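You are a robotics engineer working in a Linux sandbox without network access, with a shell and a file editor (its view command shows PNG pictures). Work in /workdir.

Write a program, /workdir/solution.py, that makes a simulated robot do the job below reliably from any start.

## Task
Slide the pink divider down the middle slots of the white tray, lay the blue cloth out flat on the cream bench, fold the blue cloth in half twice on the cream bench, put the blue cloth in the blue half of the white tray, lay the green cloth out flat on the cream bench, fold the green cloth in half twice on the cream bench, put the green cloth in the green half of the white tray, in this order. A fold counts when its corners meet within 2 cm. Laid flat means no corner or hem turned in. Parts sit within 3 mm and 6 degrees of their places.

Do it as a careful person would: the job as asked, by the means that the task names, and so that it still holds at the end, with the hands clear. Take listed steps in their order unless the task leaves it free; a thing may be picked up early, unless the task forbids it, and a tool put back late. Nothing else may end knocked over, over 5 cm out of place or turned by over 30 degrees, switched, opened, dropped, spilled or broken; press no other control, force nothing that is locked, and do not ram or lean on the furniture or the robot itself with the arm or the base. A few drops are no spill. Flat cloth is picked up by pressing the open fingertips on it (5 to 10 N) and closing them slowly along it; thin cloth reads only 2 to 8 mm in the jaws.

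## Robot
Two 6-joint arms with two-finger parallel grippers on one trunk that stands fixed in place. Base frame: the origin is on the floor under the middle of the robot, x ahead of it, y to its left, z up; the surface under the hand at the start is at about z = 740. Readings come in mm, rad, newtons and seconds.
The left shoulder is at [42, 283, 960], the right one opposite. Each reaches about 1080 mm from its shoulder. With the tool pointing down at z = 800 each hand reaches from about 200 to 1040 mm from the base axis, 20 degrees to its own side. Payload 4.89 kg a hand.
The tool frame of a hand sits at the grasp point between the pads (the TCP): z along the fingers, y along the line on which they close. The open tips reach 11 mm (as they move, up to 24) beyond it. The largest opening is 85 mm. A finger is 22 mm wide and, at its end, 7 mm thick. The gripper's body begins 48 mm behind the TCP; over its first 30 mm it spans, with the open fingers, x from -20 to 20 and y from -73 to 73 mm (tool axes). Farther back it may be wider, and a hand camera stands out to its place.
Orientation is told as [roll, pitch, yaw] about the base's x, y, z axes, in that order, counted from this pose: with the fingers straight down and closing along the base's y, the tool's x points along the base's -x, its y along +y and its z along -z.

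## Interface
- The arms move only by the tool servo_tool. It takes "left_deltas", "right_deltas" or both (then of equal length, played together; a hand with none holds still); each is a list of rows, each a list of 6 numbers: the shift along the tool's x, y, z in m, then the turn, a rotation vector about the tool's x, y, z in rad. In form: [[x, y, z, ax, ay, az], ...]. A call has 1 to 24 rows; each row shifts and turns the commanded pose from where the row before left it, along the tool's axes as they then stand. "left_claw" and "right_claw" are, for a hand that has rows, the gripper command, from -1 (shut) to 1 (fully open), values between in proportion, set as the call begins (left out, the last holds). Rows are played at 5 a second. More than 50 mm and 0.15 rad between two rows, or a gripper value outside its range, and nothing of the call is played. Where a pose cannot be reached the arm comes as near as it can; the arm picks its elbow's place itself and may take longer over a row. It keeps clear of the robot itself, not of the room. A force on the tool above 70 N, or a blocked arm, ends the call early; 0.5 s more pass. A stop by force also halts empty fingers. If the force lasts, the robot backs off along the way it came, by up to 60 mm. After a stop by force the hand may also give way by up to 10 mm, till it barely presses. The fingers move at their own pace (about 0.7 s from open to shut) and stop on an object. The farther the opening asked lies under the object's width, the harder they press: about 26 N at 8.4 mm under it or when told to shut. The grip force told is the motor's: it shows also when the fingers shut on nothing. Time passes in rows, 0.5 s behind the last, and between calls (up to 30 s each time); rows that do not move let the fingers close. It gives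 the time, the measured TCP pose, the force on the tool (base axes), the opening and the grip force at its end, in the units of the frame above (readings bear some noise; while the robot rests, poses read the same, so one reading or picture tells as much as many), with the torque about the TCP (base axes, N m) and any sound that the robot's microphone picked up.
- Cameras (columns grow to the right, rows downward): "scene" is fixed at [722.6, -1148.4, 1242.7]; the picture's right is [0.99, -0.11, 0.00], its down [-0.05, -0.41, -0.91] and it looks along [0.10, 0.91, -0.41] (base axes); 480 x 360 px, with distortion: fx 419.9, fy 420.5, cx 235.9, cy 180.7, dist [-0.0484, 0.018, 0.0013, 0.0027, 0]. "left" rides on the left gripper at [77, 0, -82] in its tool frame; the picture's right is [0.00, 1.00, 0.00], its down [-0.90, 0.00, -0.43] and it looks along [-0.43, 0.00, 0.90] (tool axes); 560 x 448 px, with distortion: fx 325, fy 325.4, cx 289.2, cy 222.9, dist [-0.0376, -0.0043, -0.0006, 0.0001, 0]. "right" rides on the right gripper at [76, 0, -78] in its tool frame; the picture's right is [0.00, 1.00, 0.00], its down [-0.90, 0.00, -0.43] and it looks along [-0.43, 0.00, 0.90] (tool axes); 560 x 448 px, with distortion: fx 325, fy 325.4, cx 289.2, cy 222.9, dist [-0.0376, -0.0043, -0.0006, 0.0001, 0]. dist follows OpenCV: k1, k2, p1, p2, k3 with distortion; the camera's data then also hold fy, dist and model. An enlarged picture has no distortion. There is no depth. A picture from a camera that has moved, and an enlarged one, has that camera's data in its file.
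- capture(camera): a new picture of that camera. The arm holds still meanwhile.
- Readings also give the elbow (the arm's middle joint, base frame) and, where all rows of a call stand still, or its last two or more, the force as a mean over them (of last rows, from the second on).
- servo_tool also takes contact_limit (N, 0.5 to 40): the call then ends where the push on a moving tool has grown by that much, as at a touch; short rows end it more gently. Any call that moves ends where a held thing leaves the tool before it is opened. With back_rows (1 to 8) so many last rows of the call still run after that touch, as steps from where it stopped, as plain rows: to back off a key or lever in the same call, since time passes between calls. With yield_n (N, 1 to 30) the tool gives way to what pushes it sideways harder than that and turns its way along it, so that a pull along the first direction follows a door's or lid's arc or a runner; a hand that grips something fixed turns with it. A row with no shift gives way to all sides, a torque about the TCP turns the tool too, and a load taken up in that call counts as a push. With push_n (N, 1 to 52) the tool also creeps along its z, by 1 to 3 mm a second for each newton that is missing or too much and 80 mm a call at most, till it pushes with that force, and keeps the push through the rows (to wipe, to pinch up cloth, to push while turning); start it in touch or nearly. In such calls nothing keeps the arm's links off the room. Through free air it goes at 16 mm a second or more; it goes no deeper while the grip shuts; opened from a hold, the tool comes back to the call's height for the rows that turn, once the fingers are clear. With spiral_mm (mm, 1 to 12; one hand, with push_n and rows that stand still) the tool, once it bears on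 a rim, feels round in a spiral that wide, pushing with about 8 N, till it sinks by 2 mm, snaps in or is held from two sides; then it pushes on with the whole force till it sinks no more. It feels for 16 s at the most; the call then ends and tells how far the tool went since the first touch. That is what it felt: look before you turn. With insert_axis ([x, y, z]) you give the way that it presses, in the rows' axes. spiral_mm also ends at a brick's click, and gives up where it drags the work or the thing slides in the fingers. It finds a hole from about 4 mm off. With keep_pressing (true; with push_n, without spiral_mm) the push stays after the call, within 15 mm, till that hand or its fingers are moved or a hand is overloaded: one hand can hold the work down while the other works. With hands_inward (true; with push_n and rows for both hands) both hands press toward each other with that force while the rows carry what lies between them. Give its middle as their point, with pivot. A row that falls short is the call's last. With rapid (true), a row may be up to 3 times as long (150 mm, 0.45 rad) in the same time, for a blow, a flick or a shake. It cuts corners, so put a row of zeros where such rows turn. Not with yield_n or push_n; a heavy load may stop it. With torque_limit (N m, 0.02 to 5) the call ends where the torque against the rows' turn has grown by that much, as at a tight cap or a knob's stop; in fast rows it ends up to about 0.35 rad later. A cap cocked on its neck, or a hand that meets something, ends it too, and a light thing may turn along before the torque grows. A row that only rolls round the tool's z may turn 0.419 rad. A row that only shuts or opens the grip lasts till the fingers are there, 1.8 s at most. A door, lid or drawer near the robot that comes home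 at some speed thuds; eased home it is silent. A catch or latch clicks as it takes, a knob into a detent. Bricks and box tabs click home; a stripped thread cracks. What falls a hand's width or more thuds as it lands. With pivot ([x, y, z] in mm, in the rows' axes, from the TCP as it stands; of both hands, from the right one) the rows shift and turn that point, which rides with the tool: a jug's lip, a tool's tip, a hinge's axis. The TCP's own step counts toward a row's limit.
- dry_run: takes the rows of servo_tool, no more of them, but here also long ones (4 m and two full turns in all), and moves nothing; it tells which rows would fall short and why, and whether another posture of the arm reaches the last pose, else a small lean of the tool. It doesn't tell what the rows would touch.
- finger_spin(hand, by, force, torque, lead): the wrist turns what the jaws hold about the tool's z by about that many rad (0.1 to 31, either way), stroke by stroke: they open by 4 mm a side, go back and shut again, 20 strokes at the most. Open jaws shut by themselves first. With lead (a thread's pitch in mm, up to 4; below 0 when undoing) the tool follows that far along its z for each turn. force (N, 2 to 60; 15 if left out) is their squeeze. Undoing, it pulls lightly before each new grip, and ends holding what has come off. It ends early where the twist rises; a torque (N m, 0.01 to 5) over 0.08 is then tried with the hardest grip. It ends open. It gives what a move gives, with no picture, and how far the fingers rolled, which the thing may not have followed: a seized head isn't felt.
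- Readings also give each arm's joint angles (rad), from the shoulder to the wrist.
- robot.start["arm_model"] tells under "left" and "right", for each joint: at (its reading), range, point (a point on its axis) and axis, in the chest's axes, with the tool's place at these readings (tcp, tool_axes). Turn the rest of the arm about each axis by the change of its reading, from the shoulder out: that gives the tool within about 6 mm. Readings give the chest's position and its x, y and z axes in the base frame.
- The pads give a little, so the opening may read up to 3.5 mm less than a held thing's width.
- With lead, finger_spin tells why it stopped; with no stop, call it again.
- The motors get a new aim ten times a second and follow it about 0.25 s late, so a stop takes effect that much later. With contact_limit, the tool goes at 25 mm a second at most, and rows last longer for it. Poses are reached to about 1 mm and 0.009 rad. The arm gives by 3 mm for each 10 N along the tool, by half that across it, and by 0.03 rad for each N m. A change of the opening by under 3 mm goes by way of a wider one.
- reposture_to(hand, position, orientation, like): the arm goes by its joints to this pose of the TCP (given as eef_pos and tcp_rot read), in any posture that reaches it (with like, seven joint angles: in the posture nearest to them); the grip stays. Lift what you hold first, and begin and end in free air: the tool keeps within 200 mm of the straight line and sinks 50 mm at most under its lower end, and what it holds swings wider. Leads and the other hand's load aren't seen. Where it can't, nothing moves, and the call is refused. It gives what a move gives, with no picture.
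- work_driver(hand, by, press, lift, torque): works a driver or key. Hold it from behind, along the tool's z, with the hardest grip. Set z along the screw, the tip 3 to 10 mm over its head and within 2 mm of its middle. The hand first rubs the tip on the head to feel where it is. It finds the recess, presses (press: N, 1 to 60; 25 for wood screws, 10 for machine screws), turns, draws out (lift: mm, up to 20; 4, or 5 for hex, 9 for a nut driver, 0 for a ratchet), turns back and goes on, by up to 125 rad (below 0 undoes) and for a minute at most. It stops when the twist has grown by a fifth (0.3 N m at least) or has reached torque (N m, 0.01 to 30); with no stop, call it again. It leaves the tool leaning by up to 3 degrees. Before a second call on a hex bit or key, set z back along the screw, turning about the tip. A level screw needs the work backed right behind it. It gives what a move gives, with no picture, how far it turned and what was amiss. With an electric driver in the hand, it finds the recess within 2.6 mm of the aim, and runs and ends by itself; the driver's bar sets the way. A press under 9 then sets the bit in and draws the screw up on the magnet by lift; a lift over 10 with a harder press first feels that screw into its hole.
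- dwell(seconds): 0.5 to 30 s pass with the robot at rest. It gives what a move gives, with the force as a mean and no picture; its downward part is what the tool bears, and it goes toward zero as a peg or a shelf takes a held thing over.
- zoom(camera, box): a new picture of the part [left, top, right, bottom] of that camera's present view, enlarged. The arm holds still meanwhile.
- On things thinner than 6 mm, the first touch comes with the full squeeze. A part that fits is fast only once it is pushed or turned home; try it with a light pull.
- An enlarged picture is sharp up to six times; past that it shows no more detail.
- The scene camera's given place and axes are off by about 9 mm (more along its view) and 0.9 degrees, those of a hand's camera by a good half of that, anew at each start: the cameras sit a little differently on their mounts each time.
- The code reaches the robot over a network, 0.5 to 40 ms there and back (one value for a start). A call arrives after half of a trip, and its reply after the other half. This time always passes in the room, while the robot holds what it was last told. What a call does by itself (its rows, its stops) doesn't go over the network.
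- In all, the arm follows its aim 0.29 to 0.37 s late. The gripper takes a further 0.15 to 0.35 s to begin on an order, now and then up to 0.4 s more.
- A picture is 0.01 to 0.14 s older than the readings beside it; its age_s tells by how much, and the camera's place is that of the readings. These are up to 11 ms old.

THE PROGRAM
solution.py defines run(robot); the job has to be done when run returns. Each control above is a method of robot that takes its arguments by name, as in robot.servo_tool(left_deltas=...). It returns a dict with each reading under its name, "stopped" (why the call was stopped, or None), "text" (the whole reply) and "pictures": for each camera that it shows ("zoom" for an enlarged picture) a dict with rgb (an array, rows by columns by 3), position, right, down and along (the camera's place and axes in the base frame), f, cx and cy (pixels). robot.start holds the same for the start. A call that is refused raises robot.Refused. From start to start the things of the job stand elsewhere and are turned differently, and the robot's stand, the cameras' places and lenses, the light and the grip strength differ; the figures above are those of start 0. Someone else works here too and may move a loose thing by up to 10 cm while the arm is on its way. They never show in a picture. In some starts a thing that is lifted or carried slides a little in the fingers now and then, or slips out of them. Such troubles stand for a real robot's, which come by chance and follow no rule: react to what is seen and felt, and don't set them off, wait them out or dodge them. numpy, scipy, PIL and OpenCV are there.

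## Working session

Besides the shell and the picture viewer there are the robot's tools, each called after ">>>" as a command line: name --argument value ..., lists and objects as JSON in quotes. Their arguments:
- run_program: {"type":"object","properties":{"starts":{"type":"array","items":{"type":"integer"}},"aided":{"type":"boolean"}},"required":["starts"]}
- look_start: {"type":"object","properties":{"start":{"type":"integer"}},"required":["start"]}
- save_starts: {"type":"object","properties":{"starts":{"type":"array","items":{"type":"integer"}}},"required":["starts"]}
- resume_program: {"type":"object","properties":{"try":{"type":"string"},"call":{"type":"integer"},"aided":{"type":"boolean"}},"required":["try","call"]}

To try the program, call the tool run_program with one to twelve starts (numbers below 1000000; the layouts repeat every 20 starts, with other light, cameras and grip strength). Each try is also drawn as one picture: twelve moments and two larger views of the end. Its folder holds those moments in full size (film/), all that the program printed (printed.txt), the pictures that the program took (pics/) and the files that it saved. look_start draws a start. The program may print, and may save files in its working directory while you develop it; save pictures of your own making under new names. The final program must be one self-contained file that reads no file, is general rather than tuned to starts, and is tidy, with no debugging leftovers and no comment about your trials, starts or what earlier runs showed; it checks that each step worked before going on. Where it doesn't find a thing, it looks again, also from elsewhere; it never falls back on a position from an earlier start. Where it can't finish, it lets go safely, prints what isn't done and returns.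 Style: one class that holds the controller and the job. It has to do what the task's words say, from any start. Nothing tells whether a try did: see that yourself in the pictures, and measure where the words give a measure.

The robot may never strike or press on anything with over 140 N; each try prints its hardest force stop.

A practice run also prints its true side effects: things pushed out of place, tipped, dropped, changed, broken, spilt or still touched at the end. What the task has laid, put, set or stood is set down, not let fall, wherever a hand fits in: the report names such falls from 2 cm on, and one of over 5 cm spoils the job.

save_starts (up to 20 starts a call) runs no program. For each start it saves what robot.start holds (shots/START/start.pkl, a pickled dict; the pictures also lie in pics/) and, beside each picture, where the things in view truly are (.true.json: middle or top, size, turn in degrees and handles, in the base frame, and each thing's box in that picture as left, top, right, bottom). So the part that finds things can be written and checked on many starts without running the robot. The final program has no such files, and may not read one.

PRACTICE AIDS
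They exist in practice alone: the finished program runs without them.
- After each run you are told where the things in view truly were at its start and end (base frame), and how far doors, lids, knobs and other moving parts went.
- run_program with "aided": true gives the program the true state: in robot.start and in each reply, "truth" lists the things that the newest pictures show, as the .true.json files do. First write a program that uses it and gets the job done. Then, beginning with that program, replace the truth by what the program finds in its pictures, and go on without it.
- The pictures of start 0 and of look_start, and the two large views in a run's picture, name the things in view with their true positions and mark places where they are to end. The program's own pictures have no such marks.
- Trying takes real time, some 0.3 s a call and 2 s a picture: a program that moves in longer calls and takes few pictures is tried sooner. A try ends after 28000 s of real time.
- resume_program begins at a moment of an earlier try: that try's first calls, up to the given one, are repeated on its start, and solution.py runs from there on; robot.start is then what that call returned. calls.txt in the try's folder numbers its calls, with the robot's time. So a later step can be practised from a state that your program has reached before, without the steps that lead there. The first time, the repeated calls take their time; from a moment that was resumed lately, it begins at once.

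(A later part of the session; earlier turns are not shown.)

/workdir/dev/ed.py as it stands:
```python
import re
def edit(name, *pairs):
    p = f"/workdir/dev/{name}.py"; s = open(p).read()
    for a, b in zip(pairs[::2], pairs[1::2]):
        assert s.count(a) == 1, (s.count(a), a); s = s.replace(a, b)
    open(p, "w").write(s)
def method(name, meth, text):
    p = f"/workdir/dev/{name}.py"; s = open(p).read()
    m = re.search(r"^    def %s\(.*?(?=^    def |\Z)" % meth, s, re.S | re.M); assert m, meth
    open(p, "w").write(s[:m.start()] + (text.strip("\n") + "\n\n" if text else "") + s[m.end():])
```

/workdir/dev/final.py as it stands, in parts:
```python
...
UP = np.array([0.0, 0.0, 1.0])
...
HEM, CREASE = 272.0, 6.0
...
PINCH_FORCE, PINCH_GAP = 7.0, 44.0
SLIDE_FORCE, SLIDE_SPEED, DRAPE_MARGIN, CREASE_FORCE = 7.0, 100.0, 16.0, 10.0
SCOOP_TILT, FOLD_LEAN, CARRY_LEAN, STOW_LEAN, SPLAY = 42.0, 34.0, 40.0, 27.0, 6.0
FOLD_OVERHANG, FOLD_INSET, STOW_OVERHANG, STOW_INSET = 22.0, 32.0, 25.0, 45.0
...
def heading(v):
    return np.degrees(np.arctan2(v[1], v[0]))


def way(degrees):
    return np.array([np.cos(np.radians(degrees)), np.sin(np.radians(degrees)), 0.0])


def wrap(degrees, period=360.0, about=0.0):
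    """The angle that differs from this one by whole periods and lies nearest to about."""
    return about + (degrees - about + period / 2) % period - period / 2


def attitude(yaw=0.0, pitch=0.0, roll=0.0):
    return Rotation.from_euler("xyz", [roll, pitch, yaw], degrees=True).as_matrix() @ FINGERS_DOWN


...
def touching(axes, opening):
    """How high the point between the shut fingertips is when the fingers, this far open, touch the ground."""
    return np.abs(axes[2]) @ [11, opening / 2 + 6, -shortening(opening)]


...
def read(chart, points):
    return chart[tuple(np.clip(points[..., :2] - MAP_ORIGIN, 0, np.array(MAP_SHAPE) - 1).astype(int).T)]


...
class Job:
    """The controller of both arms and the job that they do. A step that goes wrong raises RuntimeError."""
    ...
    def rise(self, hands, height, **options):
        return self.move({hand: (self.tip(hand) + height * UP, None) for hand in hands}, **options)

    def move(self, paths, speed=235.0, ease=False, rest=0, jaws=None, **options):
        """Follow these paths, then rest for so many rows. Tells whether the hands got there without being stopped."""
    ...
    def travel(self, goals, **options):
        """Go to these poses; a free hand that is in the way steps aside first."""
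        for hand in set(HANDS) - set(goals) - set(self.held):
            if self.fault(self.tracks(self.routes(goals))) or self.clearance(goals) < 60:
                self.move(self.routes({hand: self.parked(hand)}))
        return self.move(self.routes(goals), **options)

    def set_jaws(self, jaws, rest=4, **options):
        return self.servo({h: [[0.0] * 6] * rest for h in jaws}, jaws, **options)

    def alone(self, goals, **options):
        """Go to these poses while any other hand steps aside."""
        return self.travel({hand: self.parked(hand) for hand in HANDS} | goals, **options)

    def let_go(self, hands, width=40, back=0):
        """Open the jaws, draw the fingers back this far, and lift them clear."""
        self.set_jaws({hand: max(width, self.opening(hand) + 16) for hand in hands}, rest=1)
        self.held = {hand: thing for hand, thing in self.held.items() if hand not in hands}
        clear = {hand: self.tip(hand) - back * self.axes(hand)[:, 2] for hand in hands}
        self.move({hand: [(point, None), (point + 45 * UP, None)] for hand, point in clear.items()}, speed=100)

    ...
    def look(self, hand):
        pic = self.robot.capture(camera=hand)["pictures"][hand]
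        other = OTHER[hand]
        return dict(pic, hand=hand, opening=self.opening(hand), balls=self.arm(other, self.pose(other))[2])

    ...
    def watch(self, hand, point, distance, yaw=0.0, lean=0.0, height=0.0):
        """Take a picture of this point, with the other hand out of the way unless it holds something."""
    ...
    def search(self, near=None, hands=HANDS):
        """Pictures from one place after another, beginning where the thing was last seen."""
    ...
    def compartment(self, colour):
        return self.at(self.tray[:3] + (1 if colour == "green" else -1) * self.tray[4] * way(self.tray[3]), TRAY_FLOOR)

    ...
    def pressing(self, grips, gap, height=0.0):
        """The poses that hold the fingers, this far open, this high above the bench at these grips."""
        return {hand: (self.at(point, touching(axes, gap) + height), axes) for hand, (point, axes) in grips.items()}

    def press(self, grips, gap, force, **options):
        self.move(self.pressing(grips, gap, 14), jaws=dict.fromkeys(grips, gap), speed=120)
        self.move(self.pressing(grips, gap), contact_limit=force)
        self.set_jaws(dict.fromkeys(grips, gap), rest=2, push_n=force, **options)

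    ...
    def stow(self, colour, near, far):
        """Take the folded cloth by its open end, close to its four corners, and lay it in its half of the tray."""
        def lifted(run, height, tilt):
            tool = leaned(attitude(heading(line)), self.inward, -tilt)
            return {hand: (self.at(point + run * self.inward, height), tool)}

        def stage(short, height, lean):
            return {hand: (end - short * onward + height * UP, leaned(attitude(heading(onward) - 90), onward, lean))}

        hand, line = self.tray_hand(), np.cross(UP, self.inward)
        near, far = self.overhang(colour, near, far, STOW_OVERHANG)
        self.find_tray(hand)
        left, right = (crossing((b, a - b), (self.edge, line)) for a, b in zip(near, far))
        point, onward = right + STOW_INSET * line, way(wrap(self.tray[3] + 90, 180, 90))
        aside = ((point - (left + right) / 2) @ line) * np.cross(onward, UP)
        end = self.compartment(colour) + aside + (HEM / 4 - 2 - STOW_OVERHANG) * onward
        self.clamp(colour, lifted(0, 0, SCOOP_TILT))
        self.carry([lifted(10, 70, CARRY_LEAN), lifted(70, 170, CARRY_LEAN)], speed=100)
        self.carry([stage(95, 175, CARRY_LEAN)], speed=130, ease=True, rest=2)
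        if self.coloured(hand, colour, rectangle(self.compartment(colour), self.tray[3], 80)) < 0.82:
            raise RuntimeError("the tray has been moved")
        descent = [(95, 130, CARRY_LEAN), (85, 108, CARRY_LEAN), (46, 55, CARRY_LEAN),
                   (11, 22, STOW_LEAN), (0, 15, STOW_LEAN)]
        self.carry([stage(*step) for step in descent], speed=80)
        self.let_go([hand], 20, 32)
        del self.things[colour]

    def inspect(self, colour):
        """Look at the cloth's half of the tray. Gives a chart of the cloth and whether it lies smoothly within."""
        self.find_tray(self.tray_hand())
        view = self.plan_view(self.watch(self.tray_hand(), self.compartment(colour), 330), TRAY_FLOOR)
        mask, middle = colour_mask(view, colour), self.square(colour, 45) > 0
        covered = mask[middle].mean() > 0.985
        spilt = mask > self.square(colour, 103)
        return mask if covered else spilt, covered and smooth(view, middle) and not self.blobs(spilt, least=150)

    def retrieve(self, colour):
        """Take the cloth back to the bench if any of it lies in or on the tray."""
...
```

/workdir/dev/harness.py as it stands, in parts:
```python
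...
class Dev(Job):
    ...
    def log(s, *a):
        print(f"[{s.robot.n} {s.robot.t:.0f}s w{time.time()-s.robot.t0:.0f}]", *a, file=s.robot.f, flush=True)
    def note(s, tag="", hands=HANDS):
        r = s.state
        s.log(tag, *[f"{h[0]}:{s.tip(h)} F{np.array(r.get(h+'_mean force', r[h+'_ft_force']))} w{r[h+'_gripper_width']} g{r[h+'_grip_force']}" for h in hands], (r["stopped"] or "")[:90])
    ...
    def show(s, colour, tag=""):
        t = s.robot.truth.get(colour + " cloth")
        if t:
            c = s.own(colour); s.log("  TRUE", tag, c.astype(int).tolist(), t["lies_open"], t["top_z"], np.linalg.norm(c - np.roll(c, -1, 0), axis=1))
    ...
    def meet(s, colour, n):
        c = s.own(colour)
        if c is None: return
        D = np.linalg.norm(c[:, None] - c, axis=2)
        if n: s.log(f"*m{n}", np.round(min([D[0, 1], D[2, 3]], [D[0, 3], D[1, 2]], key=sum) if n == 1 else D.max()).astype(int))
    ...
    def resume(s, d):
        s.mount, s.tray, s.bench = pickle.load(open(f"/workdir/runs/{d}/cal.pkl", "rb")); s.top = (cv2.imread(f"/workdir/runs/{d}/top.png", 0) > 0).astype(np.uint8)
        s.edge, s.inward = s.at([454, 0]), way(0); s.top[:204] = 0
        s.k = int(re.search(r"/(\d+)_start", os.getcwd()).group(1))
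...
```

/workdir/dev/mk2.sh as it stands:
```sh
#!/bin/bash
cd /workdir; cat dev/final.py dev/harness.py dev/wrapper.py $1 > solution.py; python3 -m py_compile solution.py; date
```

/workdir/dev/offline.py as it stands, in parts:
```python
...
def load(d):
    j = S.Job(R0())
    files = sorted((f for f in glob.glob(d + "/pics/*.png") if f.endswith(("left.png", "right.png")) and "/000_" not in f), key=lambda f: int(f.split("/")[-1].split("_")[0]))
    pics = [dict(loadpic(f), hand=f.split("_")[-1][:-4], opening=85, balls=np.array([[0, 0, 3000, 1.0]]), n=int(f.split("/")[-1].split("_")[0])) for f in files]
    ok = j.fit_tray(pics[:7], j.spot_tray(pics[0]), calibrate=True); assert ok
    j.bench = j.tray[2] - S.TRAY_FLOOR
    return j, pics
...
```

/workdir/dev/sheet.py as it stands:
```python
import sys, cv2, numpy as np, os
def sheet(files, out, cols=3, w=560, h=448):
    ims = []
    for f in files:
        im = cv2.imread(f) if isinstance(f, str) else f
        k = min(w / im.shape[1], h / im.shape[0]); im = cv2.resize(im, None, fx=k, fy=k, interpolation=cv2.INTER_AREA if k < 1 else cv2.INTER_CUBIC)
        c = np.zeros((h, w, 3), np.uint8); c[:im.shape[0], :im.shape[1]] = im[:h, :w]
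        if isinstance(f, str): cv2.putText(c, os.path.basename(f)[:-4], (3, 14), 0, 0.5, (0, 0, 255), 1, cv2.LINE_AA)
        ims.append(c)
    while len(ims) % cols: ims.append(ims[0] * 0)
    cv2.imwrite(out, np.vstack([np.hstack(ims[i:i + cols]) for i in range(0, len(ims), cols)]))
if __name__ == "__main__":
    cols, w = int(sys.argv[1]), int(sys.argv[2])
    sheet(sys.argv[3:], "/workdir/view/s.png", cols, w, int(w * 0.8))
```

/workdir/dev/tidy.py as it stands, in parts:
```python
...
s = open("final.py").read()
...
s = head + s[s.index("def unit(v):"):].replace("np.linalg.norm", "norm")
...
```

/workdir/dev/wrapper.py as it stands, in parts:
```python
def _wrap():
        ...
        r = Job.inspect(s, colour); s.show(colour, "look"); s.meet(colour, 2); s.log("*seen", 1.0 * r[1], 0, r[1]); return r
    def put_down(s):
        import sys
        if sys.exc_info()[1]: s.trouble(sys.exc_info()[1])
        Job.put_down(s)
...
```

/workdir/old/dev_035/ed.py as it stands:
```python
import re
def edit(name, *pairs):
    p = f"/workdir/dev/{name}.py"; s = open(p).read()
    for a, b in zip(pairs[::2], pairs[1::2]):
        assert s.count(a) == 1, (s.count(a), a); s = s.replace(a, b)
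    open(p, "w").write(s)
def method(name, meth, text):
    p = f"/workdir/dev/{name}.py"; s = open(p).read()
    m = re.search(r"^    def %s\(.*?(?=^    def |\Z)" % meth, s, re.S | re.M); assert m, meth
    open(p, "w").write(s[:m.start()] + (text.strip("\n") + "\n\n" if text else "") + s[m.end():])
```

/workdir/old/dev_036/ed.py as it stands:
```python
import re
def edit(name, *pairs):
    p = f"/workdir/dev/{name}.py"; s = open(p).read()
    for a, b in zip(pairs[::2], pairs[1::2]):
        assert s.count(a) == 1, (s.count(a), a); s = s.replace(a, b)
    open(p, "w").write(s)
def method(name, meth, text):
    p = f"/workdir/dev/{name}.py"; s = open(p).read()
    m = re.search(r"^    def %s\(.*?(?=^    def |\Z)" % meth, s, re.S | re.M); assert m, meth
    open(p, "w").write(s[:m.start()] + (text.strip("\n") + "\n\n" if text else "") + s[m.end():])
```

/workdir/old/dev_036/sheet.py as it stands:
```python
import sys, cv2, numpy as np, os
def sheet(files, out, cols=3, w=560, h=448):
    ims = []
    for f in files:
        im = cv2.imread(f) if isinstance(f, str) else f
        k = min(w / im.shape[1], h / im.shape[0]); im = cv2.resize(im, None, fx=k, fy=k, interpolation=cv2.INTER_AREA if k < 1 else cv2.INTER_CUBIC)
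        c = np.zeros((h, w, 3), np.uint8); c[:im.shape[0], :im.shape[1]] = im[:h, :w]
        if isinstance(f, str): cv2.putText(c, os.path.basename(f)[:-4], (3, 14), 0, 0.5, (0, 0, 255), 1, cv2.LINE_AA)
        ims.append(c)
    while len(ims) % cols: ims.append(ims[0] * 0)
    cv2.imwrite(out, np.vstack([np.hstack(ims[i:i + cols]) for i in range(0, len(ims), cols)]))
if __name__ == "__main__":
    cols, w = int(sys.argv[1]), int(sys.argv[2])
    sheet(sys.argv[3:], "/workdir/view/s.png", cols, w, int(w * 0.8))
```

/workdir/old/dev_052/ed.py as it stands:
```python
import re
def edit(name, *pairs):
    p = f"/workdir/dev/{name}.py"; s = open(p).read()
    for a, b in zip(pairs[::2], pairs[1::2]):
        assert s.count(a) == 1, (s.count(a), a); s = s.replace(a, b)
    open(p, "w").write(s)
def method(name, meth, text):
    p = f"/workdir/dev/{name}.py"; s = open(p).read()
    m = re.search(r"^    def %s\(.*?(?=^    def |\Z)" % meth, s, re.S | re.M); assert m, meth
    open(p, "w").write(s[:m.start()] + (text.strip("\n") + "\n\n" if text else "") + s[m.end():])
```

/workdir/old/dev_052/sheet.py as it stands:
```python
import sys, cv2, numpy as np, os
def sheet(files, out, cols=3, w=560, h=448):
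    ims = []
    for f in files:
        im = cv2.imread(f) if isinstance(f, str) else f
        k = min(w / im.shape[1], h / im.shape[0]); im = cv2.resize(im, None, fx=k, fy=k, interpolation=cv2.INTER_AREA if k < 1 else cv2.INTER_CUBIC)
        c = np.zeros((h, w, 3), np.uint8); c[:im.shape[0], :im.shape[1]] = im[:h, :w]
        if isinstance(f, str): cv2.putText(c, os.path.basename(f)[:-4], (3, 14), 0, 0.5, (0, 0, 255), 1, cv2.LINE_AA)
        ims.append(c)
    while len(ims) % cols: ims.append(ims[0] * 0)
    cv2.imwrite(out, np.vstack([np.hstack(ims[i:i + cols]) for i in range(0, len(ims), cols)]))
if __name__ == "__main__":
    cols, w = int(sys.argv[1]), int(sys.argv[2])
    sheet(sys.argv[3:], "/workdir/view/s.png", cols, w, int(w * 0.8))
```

View /workdir/view/s.png

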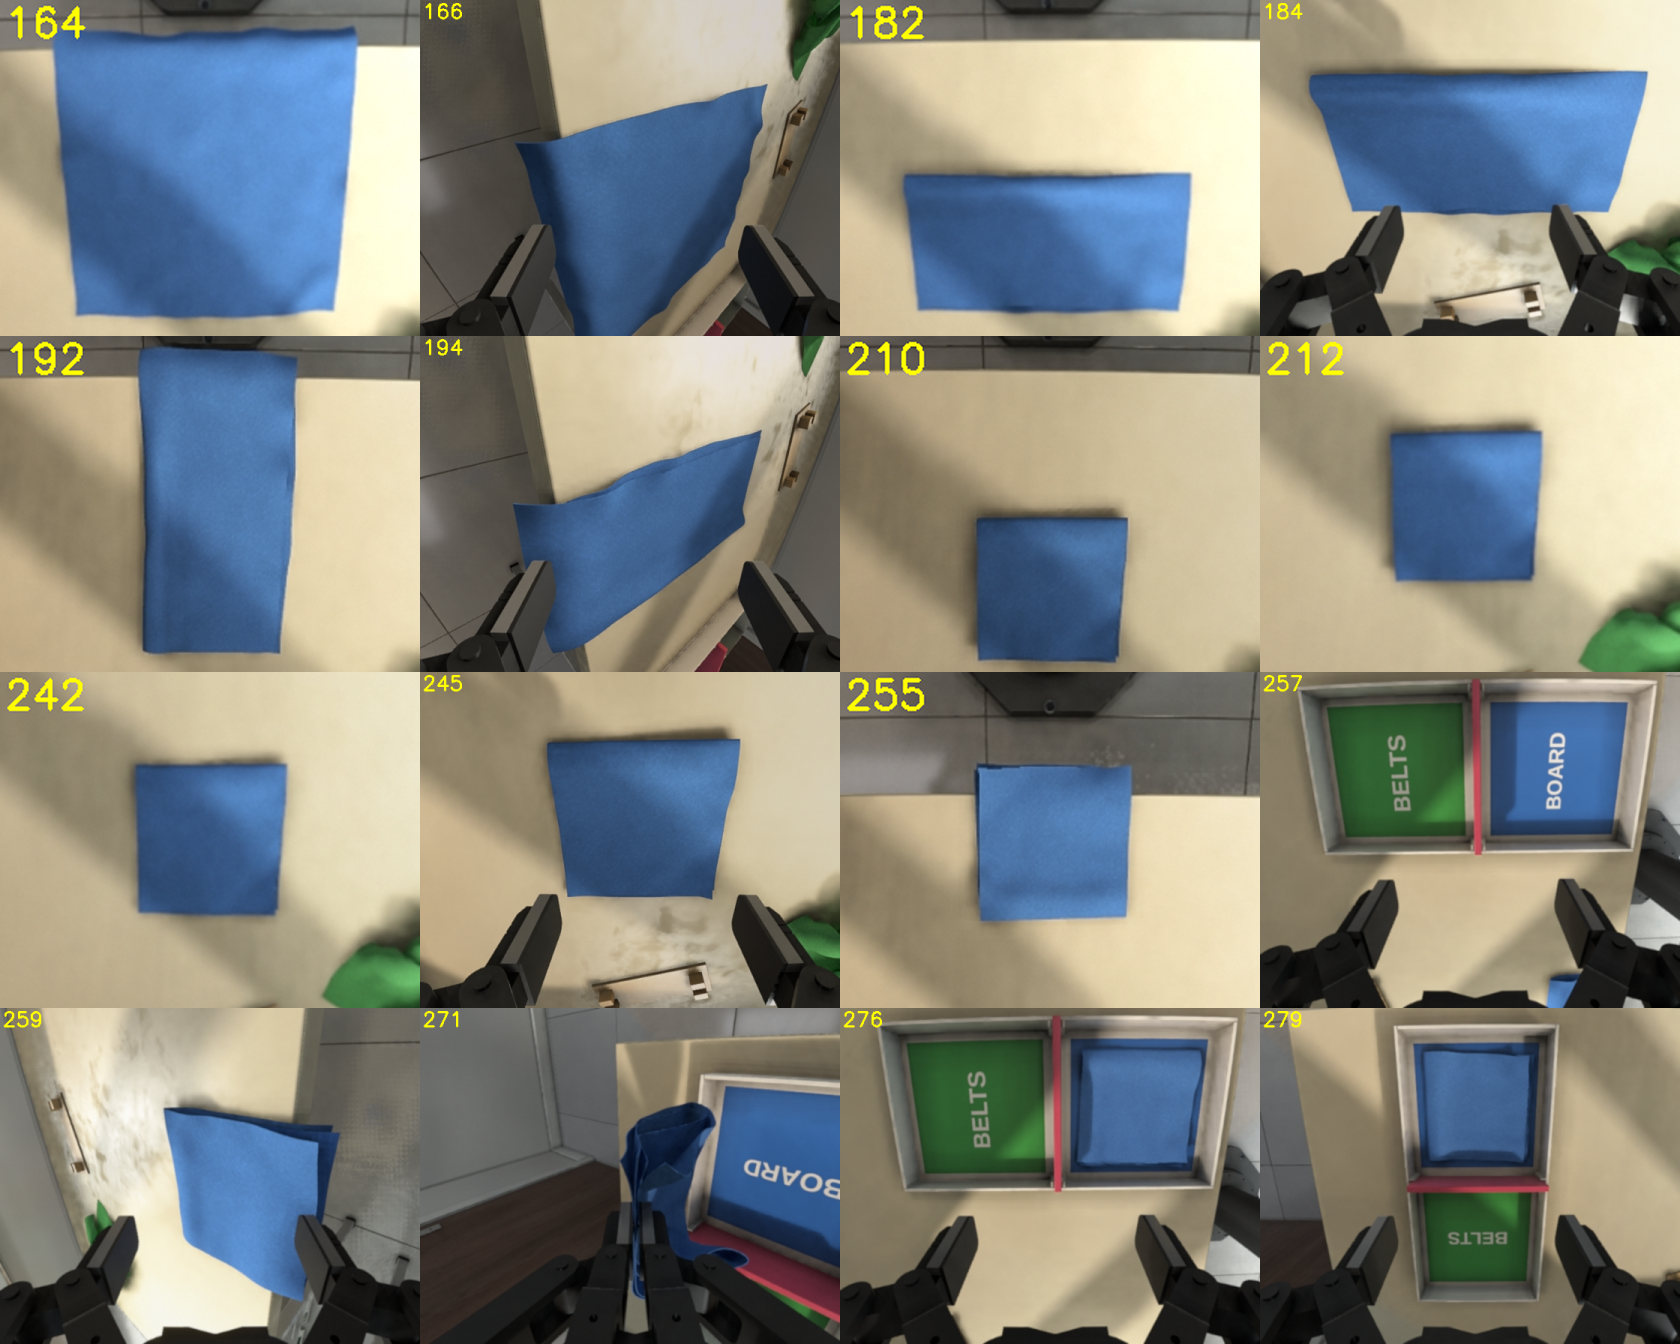

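```bash
cd /workdir && grep -n capture runs/069_start318/calls.txt | sed -n 38,48p; tail -12 dev/harness.py; for f in dev/g1.py dev/g2.py; do echo "## $f"; cat $f; done; cd dev; python3 - <<'E'
from offline import *
import pickle
d = "/workdir/runs/069_start318"; j, pics = load(d)
pickle.dump((j.mount, j.tray, j.bench), open(d + "/cal.pkl", "wb"))
print([(i + 1, p["n"]) for i, p in enumerate(pics)][37:48])
E
cp ../runs/068_start260/top.png ../runs/069_start318/; grep -l "pat" *.py | head
```

```text
180:180 285.0 s capture
208:208 330.6 s capture
210:210 334.1 s capture
219:219 354.4 s capture
221:221 357.9 s capture
223:223 360.8 s capture
234:234 379.8 s capture
239:239 389.5 s capture
241:241 393.0 s capture
243:243 396.3 s capture
245:245 397.8 s capture
        if s.sc is None: s.sc = s.robot.capture(camera="scene")["pictures"]["scene"]
        c = s.sc
        d = np.array(p) - c["position"]; z = d @ c["along"]
        u, v = c["cx"] + c["f"] * (d @ c["right"]) / z, c["cy"] + c["f"] * (d @ c["down"]) / z
        r = c["f"] * size / 2 / z
        try: s.robot.zoom(camera="scene", box=[int(x) for x in (max(0, u - r * 1.25), max(0, v - r), min(480, u + r * 1.25), min(360, v + r))])
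        except s.robot.Refused as e: s.log("zoom refused", e)
def run(robot):
    import traceback
    s = Dev(robot)
    try: main(s)
    except Exception as e: s.log("CRASH", " < ".join(f"{f.name}:{f.lineno}" for f in traceback.extract_tb(e.__traceback__)[::-1]), repr(e))
## dev/g1.py
def main(s):
    d = f"053_start{s.no}" if s.no > 211 else f"052_start{s.no}"
    s.resume(d)
    m = re.search(r"edge \[(.*?)\] \[(.*?)\]", open(f"/workdir/runs/{d}/log.txt").read()); s.edge = np.array(m.group(1).split(), float); s.inward = unit(s.edge * [1, 1, 0])
    s.things["green"] = rectangle(np.array([812, 244]), 0, np.array([85, 125])); s.things["blue"] = rectangle(np.array([635, -68]), 0, 136)
    if s.k == 55:
        for _ in range(4): s.state = s.robot.dwell(seconds=30)
    near, far = facing(s.flatten("blue"), -s.inward if s.k == 55 else np.cross(UP, s.inward))
    crease, hems = s.fold("blue", near, far, HEM)
    if s.k != 55: s.fold("blue", *np.stack([hems, crease], 1), HEM / 2)
## dev/g2.py
def main(s):
    global STOW_INSET
    d = f"053_start{s.no}" if s.no > 211 else f"052_start{s.no}"
    s.resume(d)
    m = re.search(r"edge \[(.*?)\] \[(.*?)\]", open(f"/workdir/runs/{d}/log.txt").read()); s.edge = np.array(m.group(1).split(), float); s.inward = unit(s.edge * [1, 1, 0])
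    s.things["green"] = rectangle(np.array([812, 244]), 0, np.array([85, 125])); s.things["blue"] = rectangle(np.array([660, 0]), 0, 68)
    crease, hems = s.sides("blue", -s.inward, (138, 132), 10)
    STOW_INSET, pat = [(38, 0), (45, 0), (45, 1)][(s.k - 56) % 3]
    if pat:
        mid = (crease + hems).mean(0) / 2
        for c in (crease[0], crease.mean(0), crease[1], (crease[1] + hems[1]) / 2, hems[1]):
            p = mid + 0.86 * (c - mid); g = {"right": (p, attitude())}
            s.alone(s.pressing(g, 0, 60), jaws={"right": 0}); s.press(g, 0, 10); s.rise(["right"], 60)
        crease, hems = s.sides("blue", -s.inward, (138, 132), 14)
    s.stow("blue", hems[::-1], crease[::-1]); s.inspect("blue")
[(38, 212), (39, 242), (40, 245), (41, 255), (42, 257), (43, 259), (44, 271), (45, 276), (46, 279), (47, 281), (48, 283)]
base.py
cal.py
calls.py
cloth.py
core.py
div.py
droop.py
dtrack.py
ex.py
expo.py
```

```bash
cd /workdir && cat > dev/g6.py <<'E'
def main(s):
    s.resume("069_start318")
    s.inspect("blue")
    onward = way(wrap(s.tray[3] + 90, 180, 90))
    for inset in (50, 58):
        p = s.compartment("blue") + inset * onward - inset * np.cross(onward, UP)
        tool = attitude(heading(onward) - 90)
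        s.travel({"right": (p + 70 * UP, tool)}, jaws={"right": 0})
        s.move({"right": (p + 20 * UP, tool)}, speed=100)
        s.move({"right": (p, tool)}, contact_limit=5); s.note("touch")
        s.set_jaws({"right": 0}, rest=2, push_n=8); s.note("push")
        s.rise(["right"], 70, speed=100)
        s.inspect("blue")
E
dev/mk2.sh dev/g6.py; python3 - <<'E'
import glob, re, ast, numpy as np
rows = []
for f in sorted(glob.glob("/workdir/runs/06[468]_*/log.txt")):
    L = open(f).read().split("\n")
    for i, l in enumerate(L):
        if "*seen" in l:
            m = re.search(r"TRUE look (\[\[.*?\]\]) (\S+) (\S+)", L[i - 2])
            if m:
                c = np.array(ast.literal_eval(m.group(1)))
                if c[0, 1] < -280: rows.append((round(np.linalg.norm(c[:, None] - c, axis=2).max()), int(np.ptp(c[:, 2])), float(m.group(3)), f[14:26]))
print(len(rows), sorted(rows)[::-1][:14]); print(sorted(r[1] for r in rows)); print(sorted(int(r[2]) for r in rows))
E
```

```text
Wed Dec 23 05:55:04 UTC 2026
70 [(150, 21, 770.0, '064_start236'), (150, 21, 770.0, '064_start236'), (23, 14, 759.0, '066_start251'), (18, 2, 762.0, '066_start251'), (14, 13, 776.0, '068_start262'), (13, 13, 777.0, '066_start248'), (13, 4, 758.0, '066_start255'), (13, 3, 757.0, '068_start265'), (12, 8, 766.0, '064_start239'), (12, 3, 760.0, '066_start256'), (12, 3, 760.0, '066_start254'), (12, 3, 758.0, '068_start266'), (12, 3, 757.0, '068_start261'), (12, 1, 761.0, '066_start249')]
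[1, 2, 2, 2, 2, 2, 2, 2, 2, 2, 2, 2, 2, 2, 2, 2, 2, 2, 2, 3, 3, 3, 3, 3, 3, 3, 3, 3, 3, 3, 3, 3, 3, 3, 3, 3, 4, 4, 4, 4, 4, 4, 4, 4, 4, 5, 5, 5, 5, 5, 5, 5, 5, 5, 5, 6, 6, 6, 6, 6, 7, 7, 8, 9, 9, 13, 13, 14, 21, 21]
[755, 757, 757, 757, 757, 757, 757, 757, 757, 757, 757, 757, 758, 758, 758, 758, 758, 758, 758, 758, 758, 758, 758, 758, 758, 758, 758, 758, 758, 758, 759, 759, 759, 759, 759, 759, 759, 760, 760, 760, 760, 760, 760, 760, 760, 760, 760, 760, 760, 761, 761, 761, 761, 761, 761, 761, 761, 762, 762, 762, 765, 766, 768, 768, 769, 770, 770, 773, 776, 777]
```

>>> resume_program --try "069_start318" --call 241 --aided true

```text
start 318: the program ran to its end; ended at 430 s after 22 calls; force stops 0; side effects: none; picture: runs/071_start318/film.png
truly, at the start (base frame, mm): pink divider middle [857.0, 9.0, 769.0], turned -75.0 degrees; blue cloth middle [591.0, 192.0, 758.0], its own corners [[541.0, 290.0, 742.0], [538.0, 196.0, 741.0], [584.0, 94.0, 741.0], [669.0, 233.0, 742.0]], 31% lying open; cream bench top [768.0, -76.0, 740.0], turned -90.0 degrees; blue half of the white tray top [582.0, -386.0, 743.0], turned -90.0 degrees; green cloth middle [808.0, 245.0, 755.0], its own corners [[793.0, 214.0, 745.0], [809.0, 119.0, 741.0], [855.0, 172.0, 741.0], [855.0, 357.0, 741.0]], 37% lying open; green half of the white tray top [774.0, -386.0, 743.0], turned -90.0 degrees; white cloth tray middle [678.0, -386.0, 758.0], turned -90.0 degrees
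truly, at the end (base frame, mm): pink divider middle [678.0, -384.0, 769.0], turned -90.0 degrees; blue cloth middle [579.0, -381.0, 747.0], its own corners [[515.0, -315.0, 745.0], [518.0, -320.0, 759.0], [516.0, -312.0, 747.0], [519.0, -315.0, 746.0]], 27% lying open; cream bench top [768.0, -76.0, 740.0], turned -90.0 degrees; blue half of the white tray top [582.0, -385.0, 743.0], turned -90.0 degrees; green cloth middle [808.0, 245.0, 755.0], its own corners [[793.0, 214.0, 745.0], [809.0, 119.0, 741.0], [855.0, 172.0, 741.0], [855.0, 357.0, 741.0]], 37% lying open; green half of the white tray top [774.0, -385.0, 743.0], turned -90.0 degrees; white cloth tray middle [678.0, -385.0, 758.0], turned -90.0 degrees; orange club t-shirt middle [671.0, 648.0, 785.0], its own corners (two of the hem, then the upper outer ends) [[630.0, 577.0, 742.0], [656.0, 616.0, 741.0], [789.0, 590.0, 745.0], [702.0, 583.0, 744.0]], the middle of its top edge [697.0, 646.0, 841.0], 14% lying open
```

```bash
cd /workdir && cat runs/071_start318/log.txt; ls runs | tail -3
```

```text
[4 400s w9]   TRUE look [[515, -315, 745], [520, -321, 765], [516, -312, 747], [519, -315, 746]] 0.27 765.0 [21.5 20.5  4.4  4.1]
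[4 400s w9] *m2 21
[4 400s w9] *seen 1.0 0 True
[7 405s w19] touch l:[399.6 429.8 970.9] F[-0.8 -0.3 -0.7] w85.2 g0.1 r:[ 532.2 -333.8  747.3] F[-1.1  0.3  2.5] w0.1 g23.3 stopped in row 1 (right hand): the force on the tool changed by as much as was asked; the 
[8 406s w24] push l:[399.5 429.8 970.9] F[-0.1  0.2  0. ] w85.2 g0.0 r:[ 532.3 -333.8  746.9] F[-0.9  0.   5.9] w0.1 g23.4 
[13 415s w37]   TRUE look [[515, -315, 745], [518, -320, 760], [516, -312, 747], [519, -315, 746]] 0.27 760.0 [16.1 15.4  4.4  4.1]
[13 415s w37] *m2 16
[13 415s w37] *seen 1.0 0 True
[16 421s w47] touch l:[400.6 429.3 969.6] F[-0.3 -0.1  0.1] w85.2 g0.0 r:[ 523.3 -325.   747.1] F[-0.6 -0.1  2.3] w0.0 g26.0 stopped in row 1 (right hand): the force on the tool changed by as much as was asked; the 
[17 422s w51] push l:[400.5 429.4 969.6] F[-0.6 -0.1  0. ] w85.2 g0.1 r:[ 523.5 -324.9  746.6] F[-1.   0.2  5. ] w0.0 g25.3 
[22 430s w62]   TRUE look [[515, -315, 745], [518, -320, 759], [516, -312, 747], [519, -315, 746]] 0.27 759.0 [15.2 14.6  4.4  4.1]
[22 430s w62] *m2 15
[22 430s w62] *seen 1.0 0 True
069_start323
069_start324
071_start318
```

```bash
cd /workdir && cat > dev/g6.py <<'E'
def main(s):
    s.resume("069_start318")
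    onward = way(wrap(s.tray[3] + 90, 180, 90)); side = -np.cross(onward, UP)
    tool = attitude(heading(onward) - 90)
    def P(a, b): return s.compartment("blue") + a * onward + b * side
    def pat(a, b, force=8, rest=2, gap=0):
        p = P(a, b) + touching(tool, gap) * UP
        s.travel({"right": (p + 70 * UP, tool)}, jaws={"right": gap})
        s.move({"right": (p + 20 * UP, tool)}, speed=100)
        s.move({"right": (p, tool)}, contact_limit=5)
        s.set_jaws({"right": gap}, rest=rest, push_n=force); s.note("push", ["right"])
        s.rise(["right"], 70, speed=100)
        s.look("right"); s.show("blue", f"{a},{b}"); s.meet("blue", 2)
    def side_look():
        s.watch("right", P(60, 60), 150, 90, 0); s.show("blue")
        s.watch("left", P(60, 60), 220, -100, 35); s.show("blue")
        s.alone({})
    if s.k % 3 == 0:
        side_look()
        for a, b in ((-50, 55), (0, 55), (55, 0), (55, -50), (30, 30), (55, 55)): pat(a, b)
    elif s.k % 3 == 1:
        pat(55, 55, 15, 10); pat(40, 40, 15, 10); pat(58, 58, 25, 10)
    else:
        p = P(10, 10)
        s.travel({"right": (p + 70 * UP, tool)}, jaws={"right": 0})
        s.move({"right": [(p + 6 * UP, tool), (P(56, 56) + 6 * UP, tool)]}, speed=50); s.note("stroked", ["right"])
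        s.rise(["right"], 70, speed=100); s.look("right"); s.show("blue"); s.meet("blue", 2)
        pat(55, 55)
E
dev/mk2.sh dev/g6.py
```

```text
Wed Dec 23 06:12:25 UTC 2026
```

>>> resume_program --try "069_start318" --call 241 --aided true

```text
start 318: the program ran to its end; ended at 447 s after 41 calls; force stops 0; side effects: none; picture: runs/072_start318/film.png
truly, at the start (base frame, mm): pink divider middle [857.0, 9.0, 769.0], turned -75.0 degrees; blue cloth middle [591.0, 192.0, 758.0], its own corners [[541.0, 290.0, 742.0], [538.0, 196.0, 741.0], [584.0, 94.0, 741.0], [669.0, 233.0, 742.0]], 31% lying open; cream bench top [768.0, -76.0, 740.0], turned -90.0 degrees; blue half of the white tray top [582.0, -386.0, 743.0], turned -90.0 degrees; green cloth middle [808.0, 245.0, 755.0], its own corners [[793.0, 214.0, 745.0], [809.0, 119.0, 741.0], [855.0, 172.0, 741.0], [855.0, 357.0, 741.0]], 37% lying open; green half of the white tray top [774.0, -386.0, 743.0], turned -90.0 degrees; white cloth tray middle [678.0, -386.0, 758.0], turned -90.0 degrees
truly, at the end (base frame, mm): pink divider middle [678.0, -384.0, 769.0], turned -90.0 degrees; blue cloth middle [580.0, -381.0, 746.0], its own corners [[516.0, -315.0, 745.0], [519.0, -320.0, 758.0], [516.0, -312.0, 747.0], [520.0, -315.0, 746.0]], 27% lying open; cream bench top [768.0, -76.0, 740.0], turned -90.0 degrees; blue half of the white tray top [582.0, -385.0, 743.0], turned -90.0 degrees; green cloth middle [808.0, 245.0, 755.0], its own corners [[793.0, 214.0, 745.0], [809.0, 119.0, 741.0], [855.0, 172.0, 741.0], [855.0, 357.0, 741.0]], 37% lying open; green half of the white tray top [774.0, -385.0, 743.0], turned -90.0 degrees; white cloth tray middle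 [678.0, -385.0, 758.0], turned -90.0 degrees; orange club t-shirt middle [671.0, 648.0, 785.0], its own corners (two of the hem, then the upper outer ends) [[630.0, 577.0, 742.0], [656.0, 616.0, 741.0], [789.0, 590.0, 745.0], [702.0, 583.0, 744.0]], the middle of its top edge [697.0, 646.0, 841.0], 14% lying open
```

>>> resume_program --try "069_start318" --call 241 --aided true

```text
start 318: the program ran to its end; ended at 418 s after 18 calls; force stops 0; side effects: none; picture: runs/073_start318/film.png
truly, at the start (base frame, mm): pink divider middle [857.0, 9.0, 769.0], turned -75.0 degrees; blue cloth middle [591.0, 192.0, 758.0], its own corners [[541.0, 290.0, 742.0], [538.0, 196.0, 741.0], [584.0, 94.0, 741.0], [669.0, 233.0, 742.0]], 31% lying open; cream bench top [768.0, -76.0, 740.0], turned -90.0 degrees; blue half of the white tray top [582.0, -386.0, 743.0], turned -90.0 degrees; green cloth middle [808.0, 245.0, 755.0], its own corners [[793.0, 214.0, 745.0], [809.0, 119.0, 741.0], [855.0, 172.0, 741.0], [855.0, 357.0, 741.0]], 37% lying open; green half of the white tray top [774.0, -386.0, 743.0], turned -90.0 degrees; white cloth tray middle [678.0, -386.0, 758.0], turned -90.0 degrees
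truly, at the end (base frame, mm): pink divider middle [678.0, -384.0, 769.0], turned -90.0 degrees; blue cloth middle [581.0, -381.0, 747.0], its own corners [[517.0, -314.0, 745.0], [520.0, -319.0, 758.0], [518.0, -311.0, 747.0], [522.0, -315.0, 746.0]], 27% lying open; cream bench top [768.0, -76.0, 740.0], turned -90.0 degrees; blue half of the white tray top [582.0, -385.0, 743.0], turned -90.0 degrees; green cloth middle [808.0, 245.0, 755.0], its own corners [[793.0, 214.0, 745.0], [809.0, 119.0, 741.0], [855.0, 172.0, 741.0], [855.0, 357.0, 741.0]], 37% lying open; green half of the white tray top [774.0, -385.0, 743.0], turned -90.0 degrees; white cloth tray middle [678.0, -385.0, 758.0], turned -90.0 degrees; orange club t-shirt middle [671.0, 648.0, 785.0], its own corners (two of the hem, then the upper outer ends) [[630.0, 577.0, 742.0], [656.0, 616.0, 741.0], [789.0, 590.0, 745.0], [702.0, 583.0, 744.0]], the middle of its top edge [697.0, 646.0, 841.0], 14% lying open
```

>>> resume_program --try "069_start318" --call 241 --aided true

```text
start 318: the program ran to its end; ended at 407 s after 10 calls; force stops 0; side effects: none; picture: runs/074_start318/film.png
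truly, at the start (base frame, mm): pink divider middle [857.0, 9.0, 769.0], turned -75.0 degrees; blue cloth middle [591.0, 192.0, 758.0], its own corners [[541.0, 290.0, 742.0], [538.0, 196.0, 741.0], [584.0, 94.0, 741.0], [669.0, 233.0, 742.0]], 31% lying open; cream bench top [768.0, -76.0, 740.0], turned -90.0 degrees; blue half of the white tray top [582.0, -386.0, 743.0], turned -90.0 degrees; green cloth middle [808.0, 245.0, 755.0], its own corners [[793.0, 214.0, 745.0], [809.0, 119.0, 741.0], [855.0, 172.0, 741.0], [855.0, 357.0, 741.0]], 37% lying open; green half of the white tray top [774.0, -386.0, 743.0], turned -90.0 degrees; white cloth tray middle [678.0, -386.0, 758.0], turned -90.0 degrees
truly, at the end (base frame, mm): pink divider middle [678.0, -384.0, 769.0], turned -90.0 degrees; blue cloth middle [561.0, -364.0, 747.0], its own corners [[501.0, -297.0, 745.0], [494.0, -301.0, 760.0], [495.0, -295.0, 746.0], [505.0, -297.0, 746.0]], 26% lying open; cream bench top [768.0, -76.0, 740.0], turned -90.0 degrees; blue half of the white tray top [582.0, -385.0, 743.0], turned -90.0 degrees; green cloth middle [808.0, 245.0, 755.0], its own corners [[793.0, 214.0, 745.0], [809.0, 119.0, 741.0], [855.0, 172.0, 741.0], [855.0, 357.0, 741.0]], 37% lying open; green half of the white tray top [774.0, -385.0, 743.0], turned -90.0 degrees; white cloth tray middle [678.0, -385.0, 758.0], turned -90.0 degrees; orange club t-shirt middle [671.0, 648.0, 785.0], its own corners (two of the hem, then the upper outer ends) [[630.0, 577.0, 742.0], [656.0, 616.0, 741.0], [789.0, 590.0, 745.0], [702.0, 583.0, 744.0]], the middle of its top edge [697.0, 646.0, 841.0], 14% lying open
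```

```bash
cd /workdir; for d in runs/07[2-9]_start318; do echo $d; grep -v m2 $d/log.txt | cut -c1-170; done
```

```text
runs/072_start318
[2 396s w3]   TRUE  [[515, -315, 745], [520, -321, 765], [516, -312, 747], [519, -315, 746]] 0.27 765.0 [21.5 20.5  4.4  4.1]
[4 401s w7]   TRUE  [[515, -315, 745], [520, -321, 765], [516, -312, 747], [519, -315, 746]] 0.27 765.0 [21.5 20.5  4.4  4.1]
[9 411s w20] push r:[ 527.  -435.8  749.2] F[-0.6  0.3  5.6] w0.0 g19.2 
[11 413s w24]   TRUE -50,55 [[515, -315, 745], [520, -322, 766], [516, -312, 747], [519, -315, 746]] 0.27 766.0 [22.7 21.8  4.4  4.1]
[15 418s w32] push r:[ 526.2 -385.5  746.7] F[-0.3  0.4  5.1] w0.0 g18.8 
[17 419s w36]   TRUE 0,55 [[515, -315, 745], [519, -321, 763], [516, -312, 747], [519, -315, 746]] 0.27 763.0 [19.4 18.6  4.4  4.1]
[21 425s w43] push r:[ 581.5 -330.5  746.6] F[-0.1 -0.3  5.4] w0.0 g18.8 
[23 426s w47]   TRUE 55,0 [[515, -315, 745], [520, -322, 765], [516, -312, 747], [519, -315, 746]] 0.27 765.0 [21.8 21.   4.4  4.1]
[27 432s w55] push r:[ 631.4 -330.   746.9] F[-0.6  0.1  5.5] w0.0 g18.9 
[29 433s w58]   TRUE 55,-50 [[515, -315, 745], [520, -322, 765], [516, -312, 747], [519, -315, 746]] 0.27 765.0 [21.8 21.   4.4  4.1]
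[33 439s w66] push r:[ 551.1 -355.5  746.3] F[ 0.1 -0.8  6.5] w0.0 g18.3 
[35 440s w70]   TRUE 30,30 [[515, -315, 745], [519, -321, 762], [516, -312, 747], [520, -315, 746]] 0.27 762.0 [18.5 17.7  5.1  5.1]
[39 445s w78] push r:[ 527.3 -329.6  746.8] F[-1.   0.2  5.8] w0.0 g18.3 
[41 447s w83]   TRUE 55,55 [[516, -315, 745], [519, -320, 758], [516, -312, 747], [520, -315, 746]] 0.27 758.0 [14.2 13.9  5.1  4.1]
runs/073_start318
[4 400s w15] push r:[ 526.8 -330.7  746.7] F[-1.3 -0.6 13.6] w0.0 g22.9 
[6 402s w20]   TRUE 55,55 [[516, -314, 745], [519, -319, 758], [517, -311, 747], [520, -315, 746]] 0.27 758.0 [14.2 13.7  5.1  4.2]
[10 409s w37] push r:[ 542.4 -345.6  746.8] F[-2.2  0.5 13.5] w0.0 g22.8 
[12 410s w41]   TRUE 40,40 [[516, -315, 745], [519, -319, 759], [517, -312, 747], [521, -315, 746]] 0.27 759.0 [14.9 14.   5.1  5.1]
[16 417s w55] push r:[ 524.1 -326.6  746.1] F[-3.5 -0.3 22.1] w0.0 g23.1 
[18 418s w60]   TRUE 58,58 [[517, -314, 745], [520, -319, 758], [518, -311, 747], [522, -315, 746]] 0.27 758.0 [14.2 13.7  5.7  5.2]
runs/074_start318
[2 399s w11] stroked r:[ 525.  -326.6  750.6] F[ 0.  -0.2  0.1] w0.0 g23.5 
[4 400s w17]   TRUE  [[501, -297, 745], [495, -302, 761], [494, -295, 746], [505, -297, 746]] 0.26 761.0 [17.8 16.6 11.2  4.1]
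[8 405s w31] push r:[ 526.6 -330.5  746.6] F[-1.1  0.1  5.6] w0.0 g23.2 
[10 407s w39]   TRUE 55,55 [[501, -297, 745], [494, -301, 760], [495, -295, 746], [505, -297, 746]] 0.26 760.0 [17.  15.3 10.2  4.1]
```

```bash
cd /workdir/dev && cat > t23.py <<'E'
import re, ast
from replay import *
from sheet import sheet
ims = []
for f in sorted(glob.glob("/workdir/runs/06[468]_*/log.txt")):
    L = open(f).read().split("\n")
    for i, l in enumerate(L):
        if "*seen" in l and "True" in l:
            m = re.search(r"\[(\d+) .*TRUE look (\[\[.*?\]\]) (\S+) (\S+)", L[i - 2])
            if m and float(m.group(4)) >= 768:
                j, pics = load(f[:-8]); k = [p["n"] for p in pics].index(int(m.group(1)))
                print(f[14:26], m.groups())
                for p in pics[k - 2:k + 1]:
                    im = p["rgb"][:300, 90:500, ::-1].copy(); cv2.putText(im, f[23:26] + " " + m.group(4), (3, 24), 0, 0.9, (0, 255, 255), 2); ims.append(im)
sheet(ims, "/workdir/view/s.png", 6, 300, 220)
E
python3 t23.py
```

```text
064_start239 ('241', '[[517, -316, 745], [515, -321, 747], [517, -313, 747], [518, -317, 746]]', '0.24', '773.0')
064_start242 ('376', '[[541, 290, 742], [538, 196, 741], [584, 94, 741], [669, 233, 742]]', '0.31', '796.0')
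064_start242 ('559', '[[793, 214, 745], [809, 119, 741], [855, 172, 741], [855, 357, 741]]', '0.37', '788.0')
066_start248 ('256', '[[518, -322, 772], [521, -325, 762], [517, -326, 772], [522, -324, 775]]', '0.26', '777.0')
068_start261 ('384', '[[711, -316, 745], [712, -319, 745], [707, -323, 750], [714, -317, 747]]', '0.27', '769.0')
068_start262 ('656', '[[706, -328, 760], [709, -328, 769], [708, -322, 773], [706, -327, 768]]', '0.25', '776.0')
068_start267 ('383', '[[708, -316, 745], [710, -323, 745], [708, -314, 750], [710, -312, 746]]', '0.24', '768.0')
068_start271 ('227', '[[509, -317, 745], [509, -320, 745], [509, -323, 747], [515, -320, 747]]', '0.27', '768.0')
```

View /workdir/view/s.png

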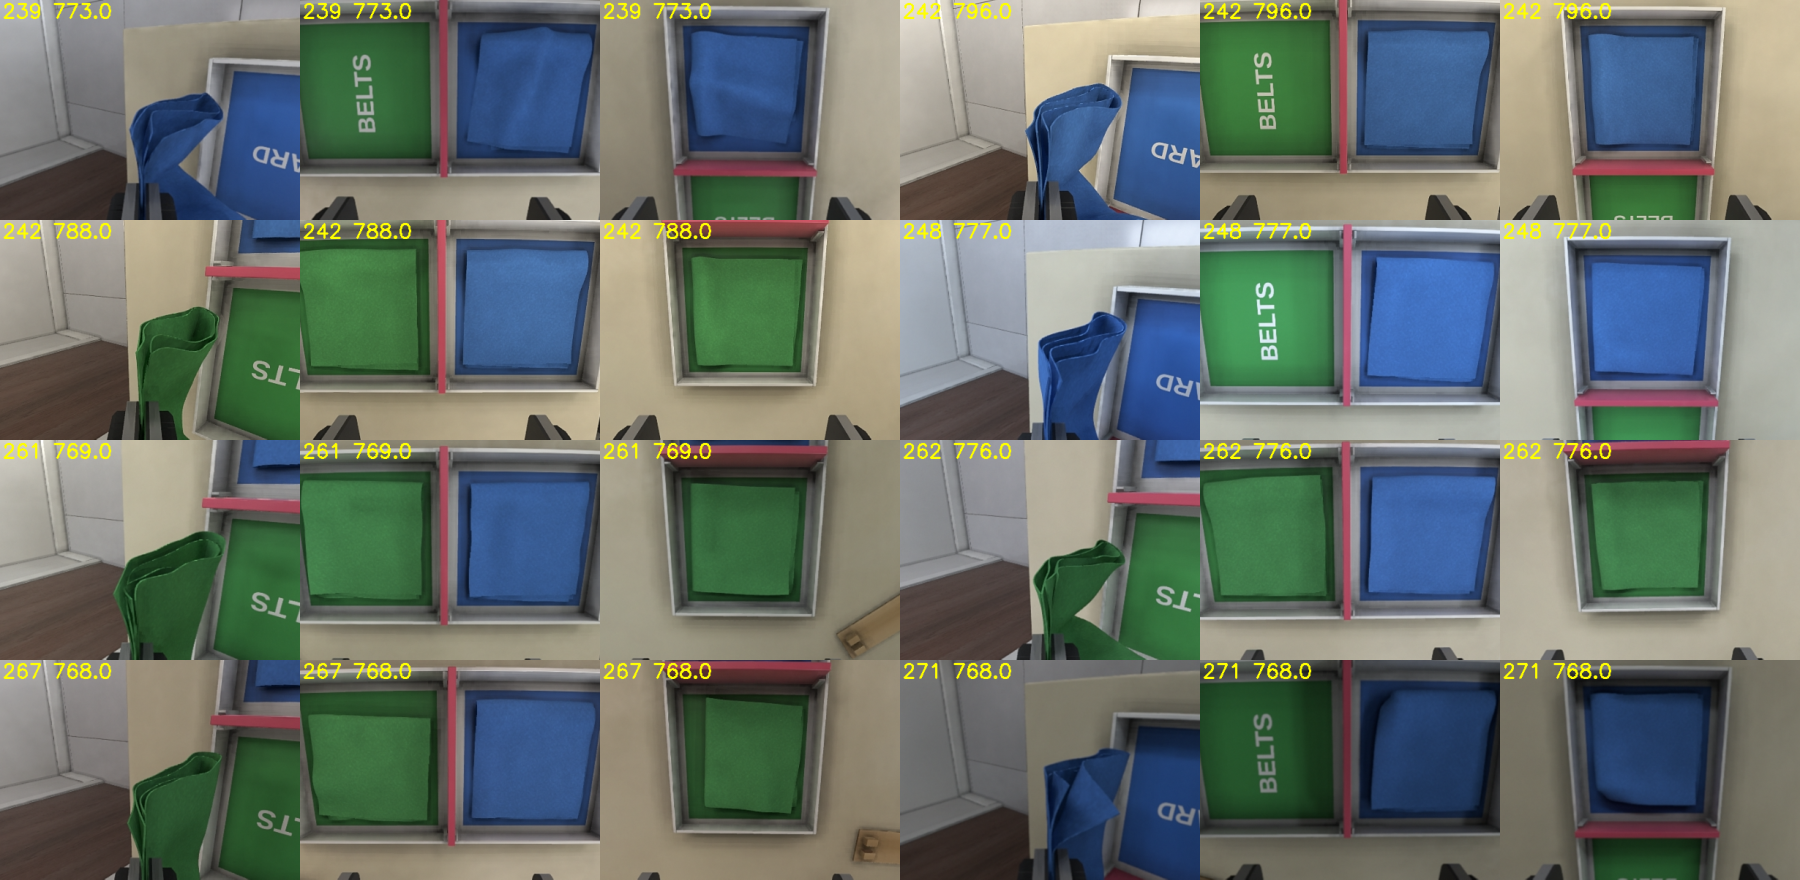

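```bash
cd /workdir/dev && python3 - <<'E'
from ed import *
edit("final", "SLIDE_FORCE, SLIDE_SPEED, DRAPE_MARGIN, CREASE_FORCE = 7.0, 100.0, 16.0, 10.0\n",
 "SLIDE_FORCE, SLIDE_SPEED, DRAPE_MARGIN = 7.0, 100.0, 16.0\nCREASE_FORCE, PAT_FORCE = 10.0, 15.0\n",
'''        self.let_go([hand], 20, 32)
        del self.things[colour]
''', '''        self.let_go([hand], 20, 32)
        del self.things[colour]
        self.pat_down(colour, hand, onward)

    def pat_down(self, colour, hand, onward):
        """Press the middle of the stowed cloth flat, and then its four corners, left on the end that faces onward."""
        tool = attitude(heading(onward) - 90)
        for run in (0, HEM / 4 - 13):
            grips = {hand: (self.compartment(colour) + run * (onward + np.cross(UP, onward)), tool)}
            self.travel(self.pressing(grips, 0, 75), jaws={hand: 0})
            self.press(grips, 0, PAT_FORCE)
            self.rise([hand], 70, speed=100)
''')
edit("wrapper", "    def put_down(s):\n", '''    def pat_down(s, colour, hand, onward):
        s.watch(hand, s.compartment(colour), 330); s.show(colour, "laid"); s.meet(colour, 2)
        Job.pat_down(s, colour, hand, onward)
    def put_down(s):
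''')
E
cd .. && awk 'length>120' dev/final.py; dev/mk2.sh
```

```text
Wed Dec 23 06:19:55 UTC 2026
```

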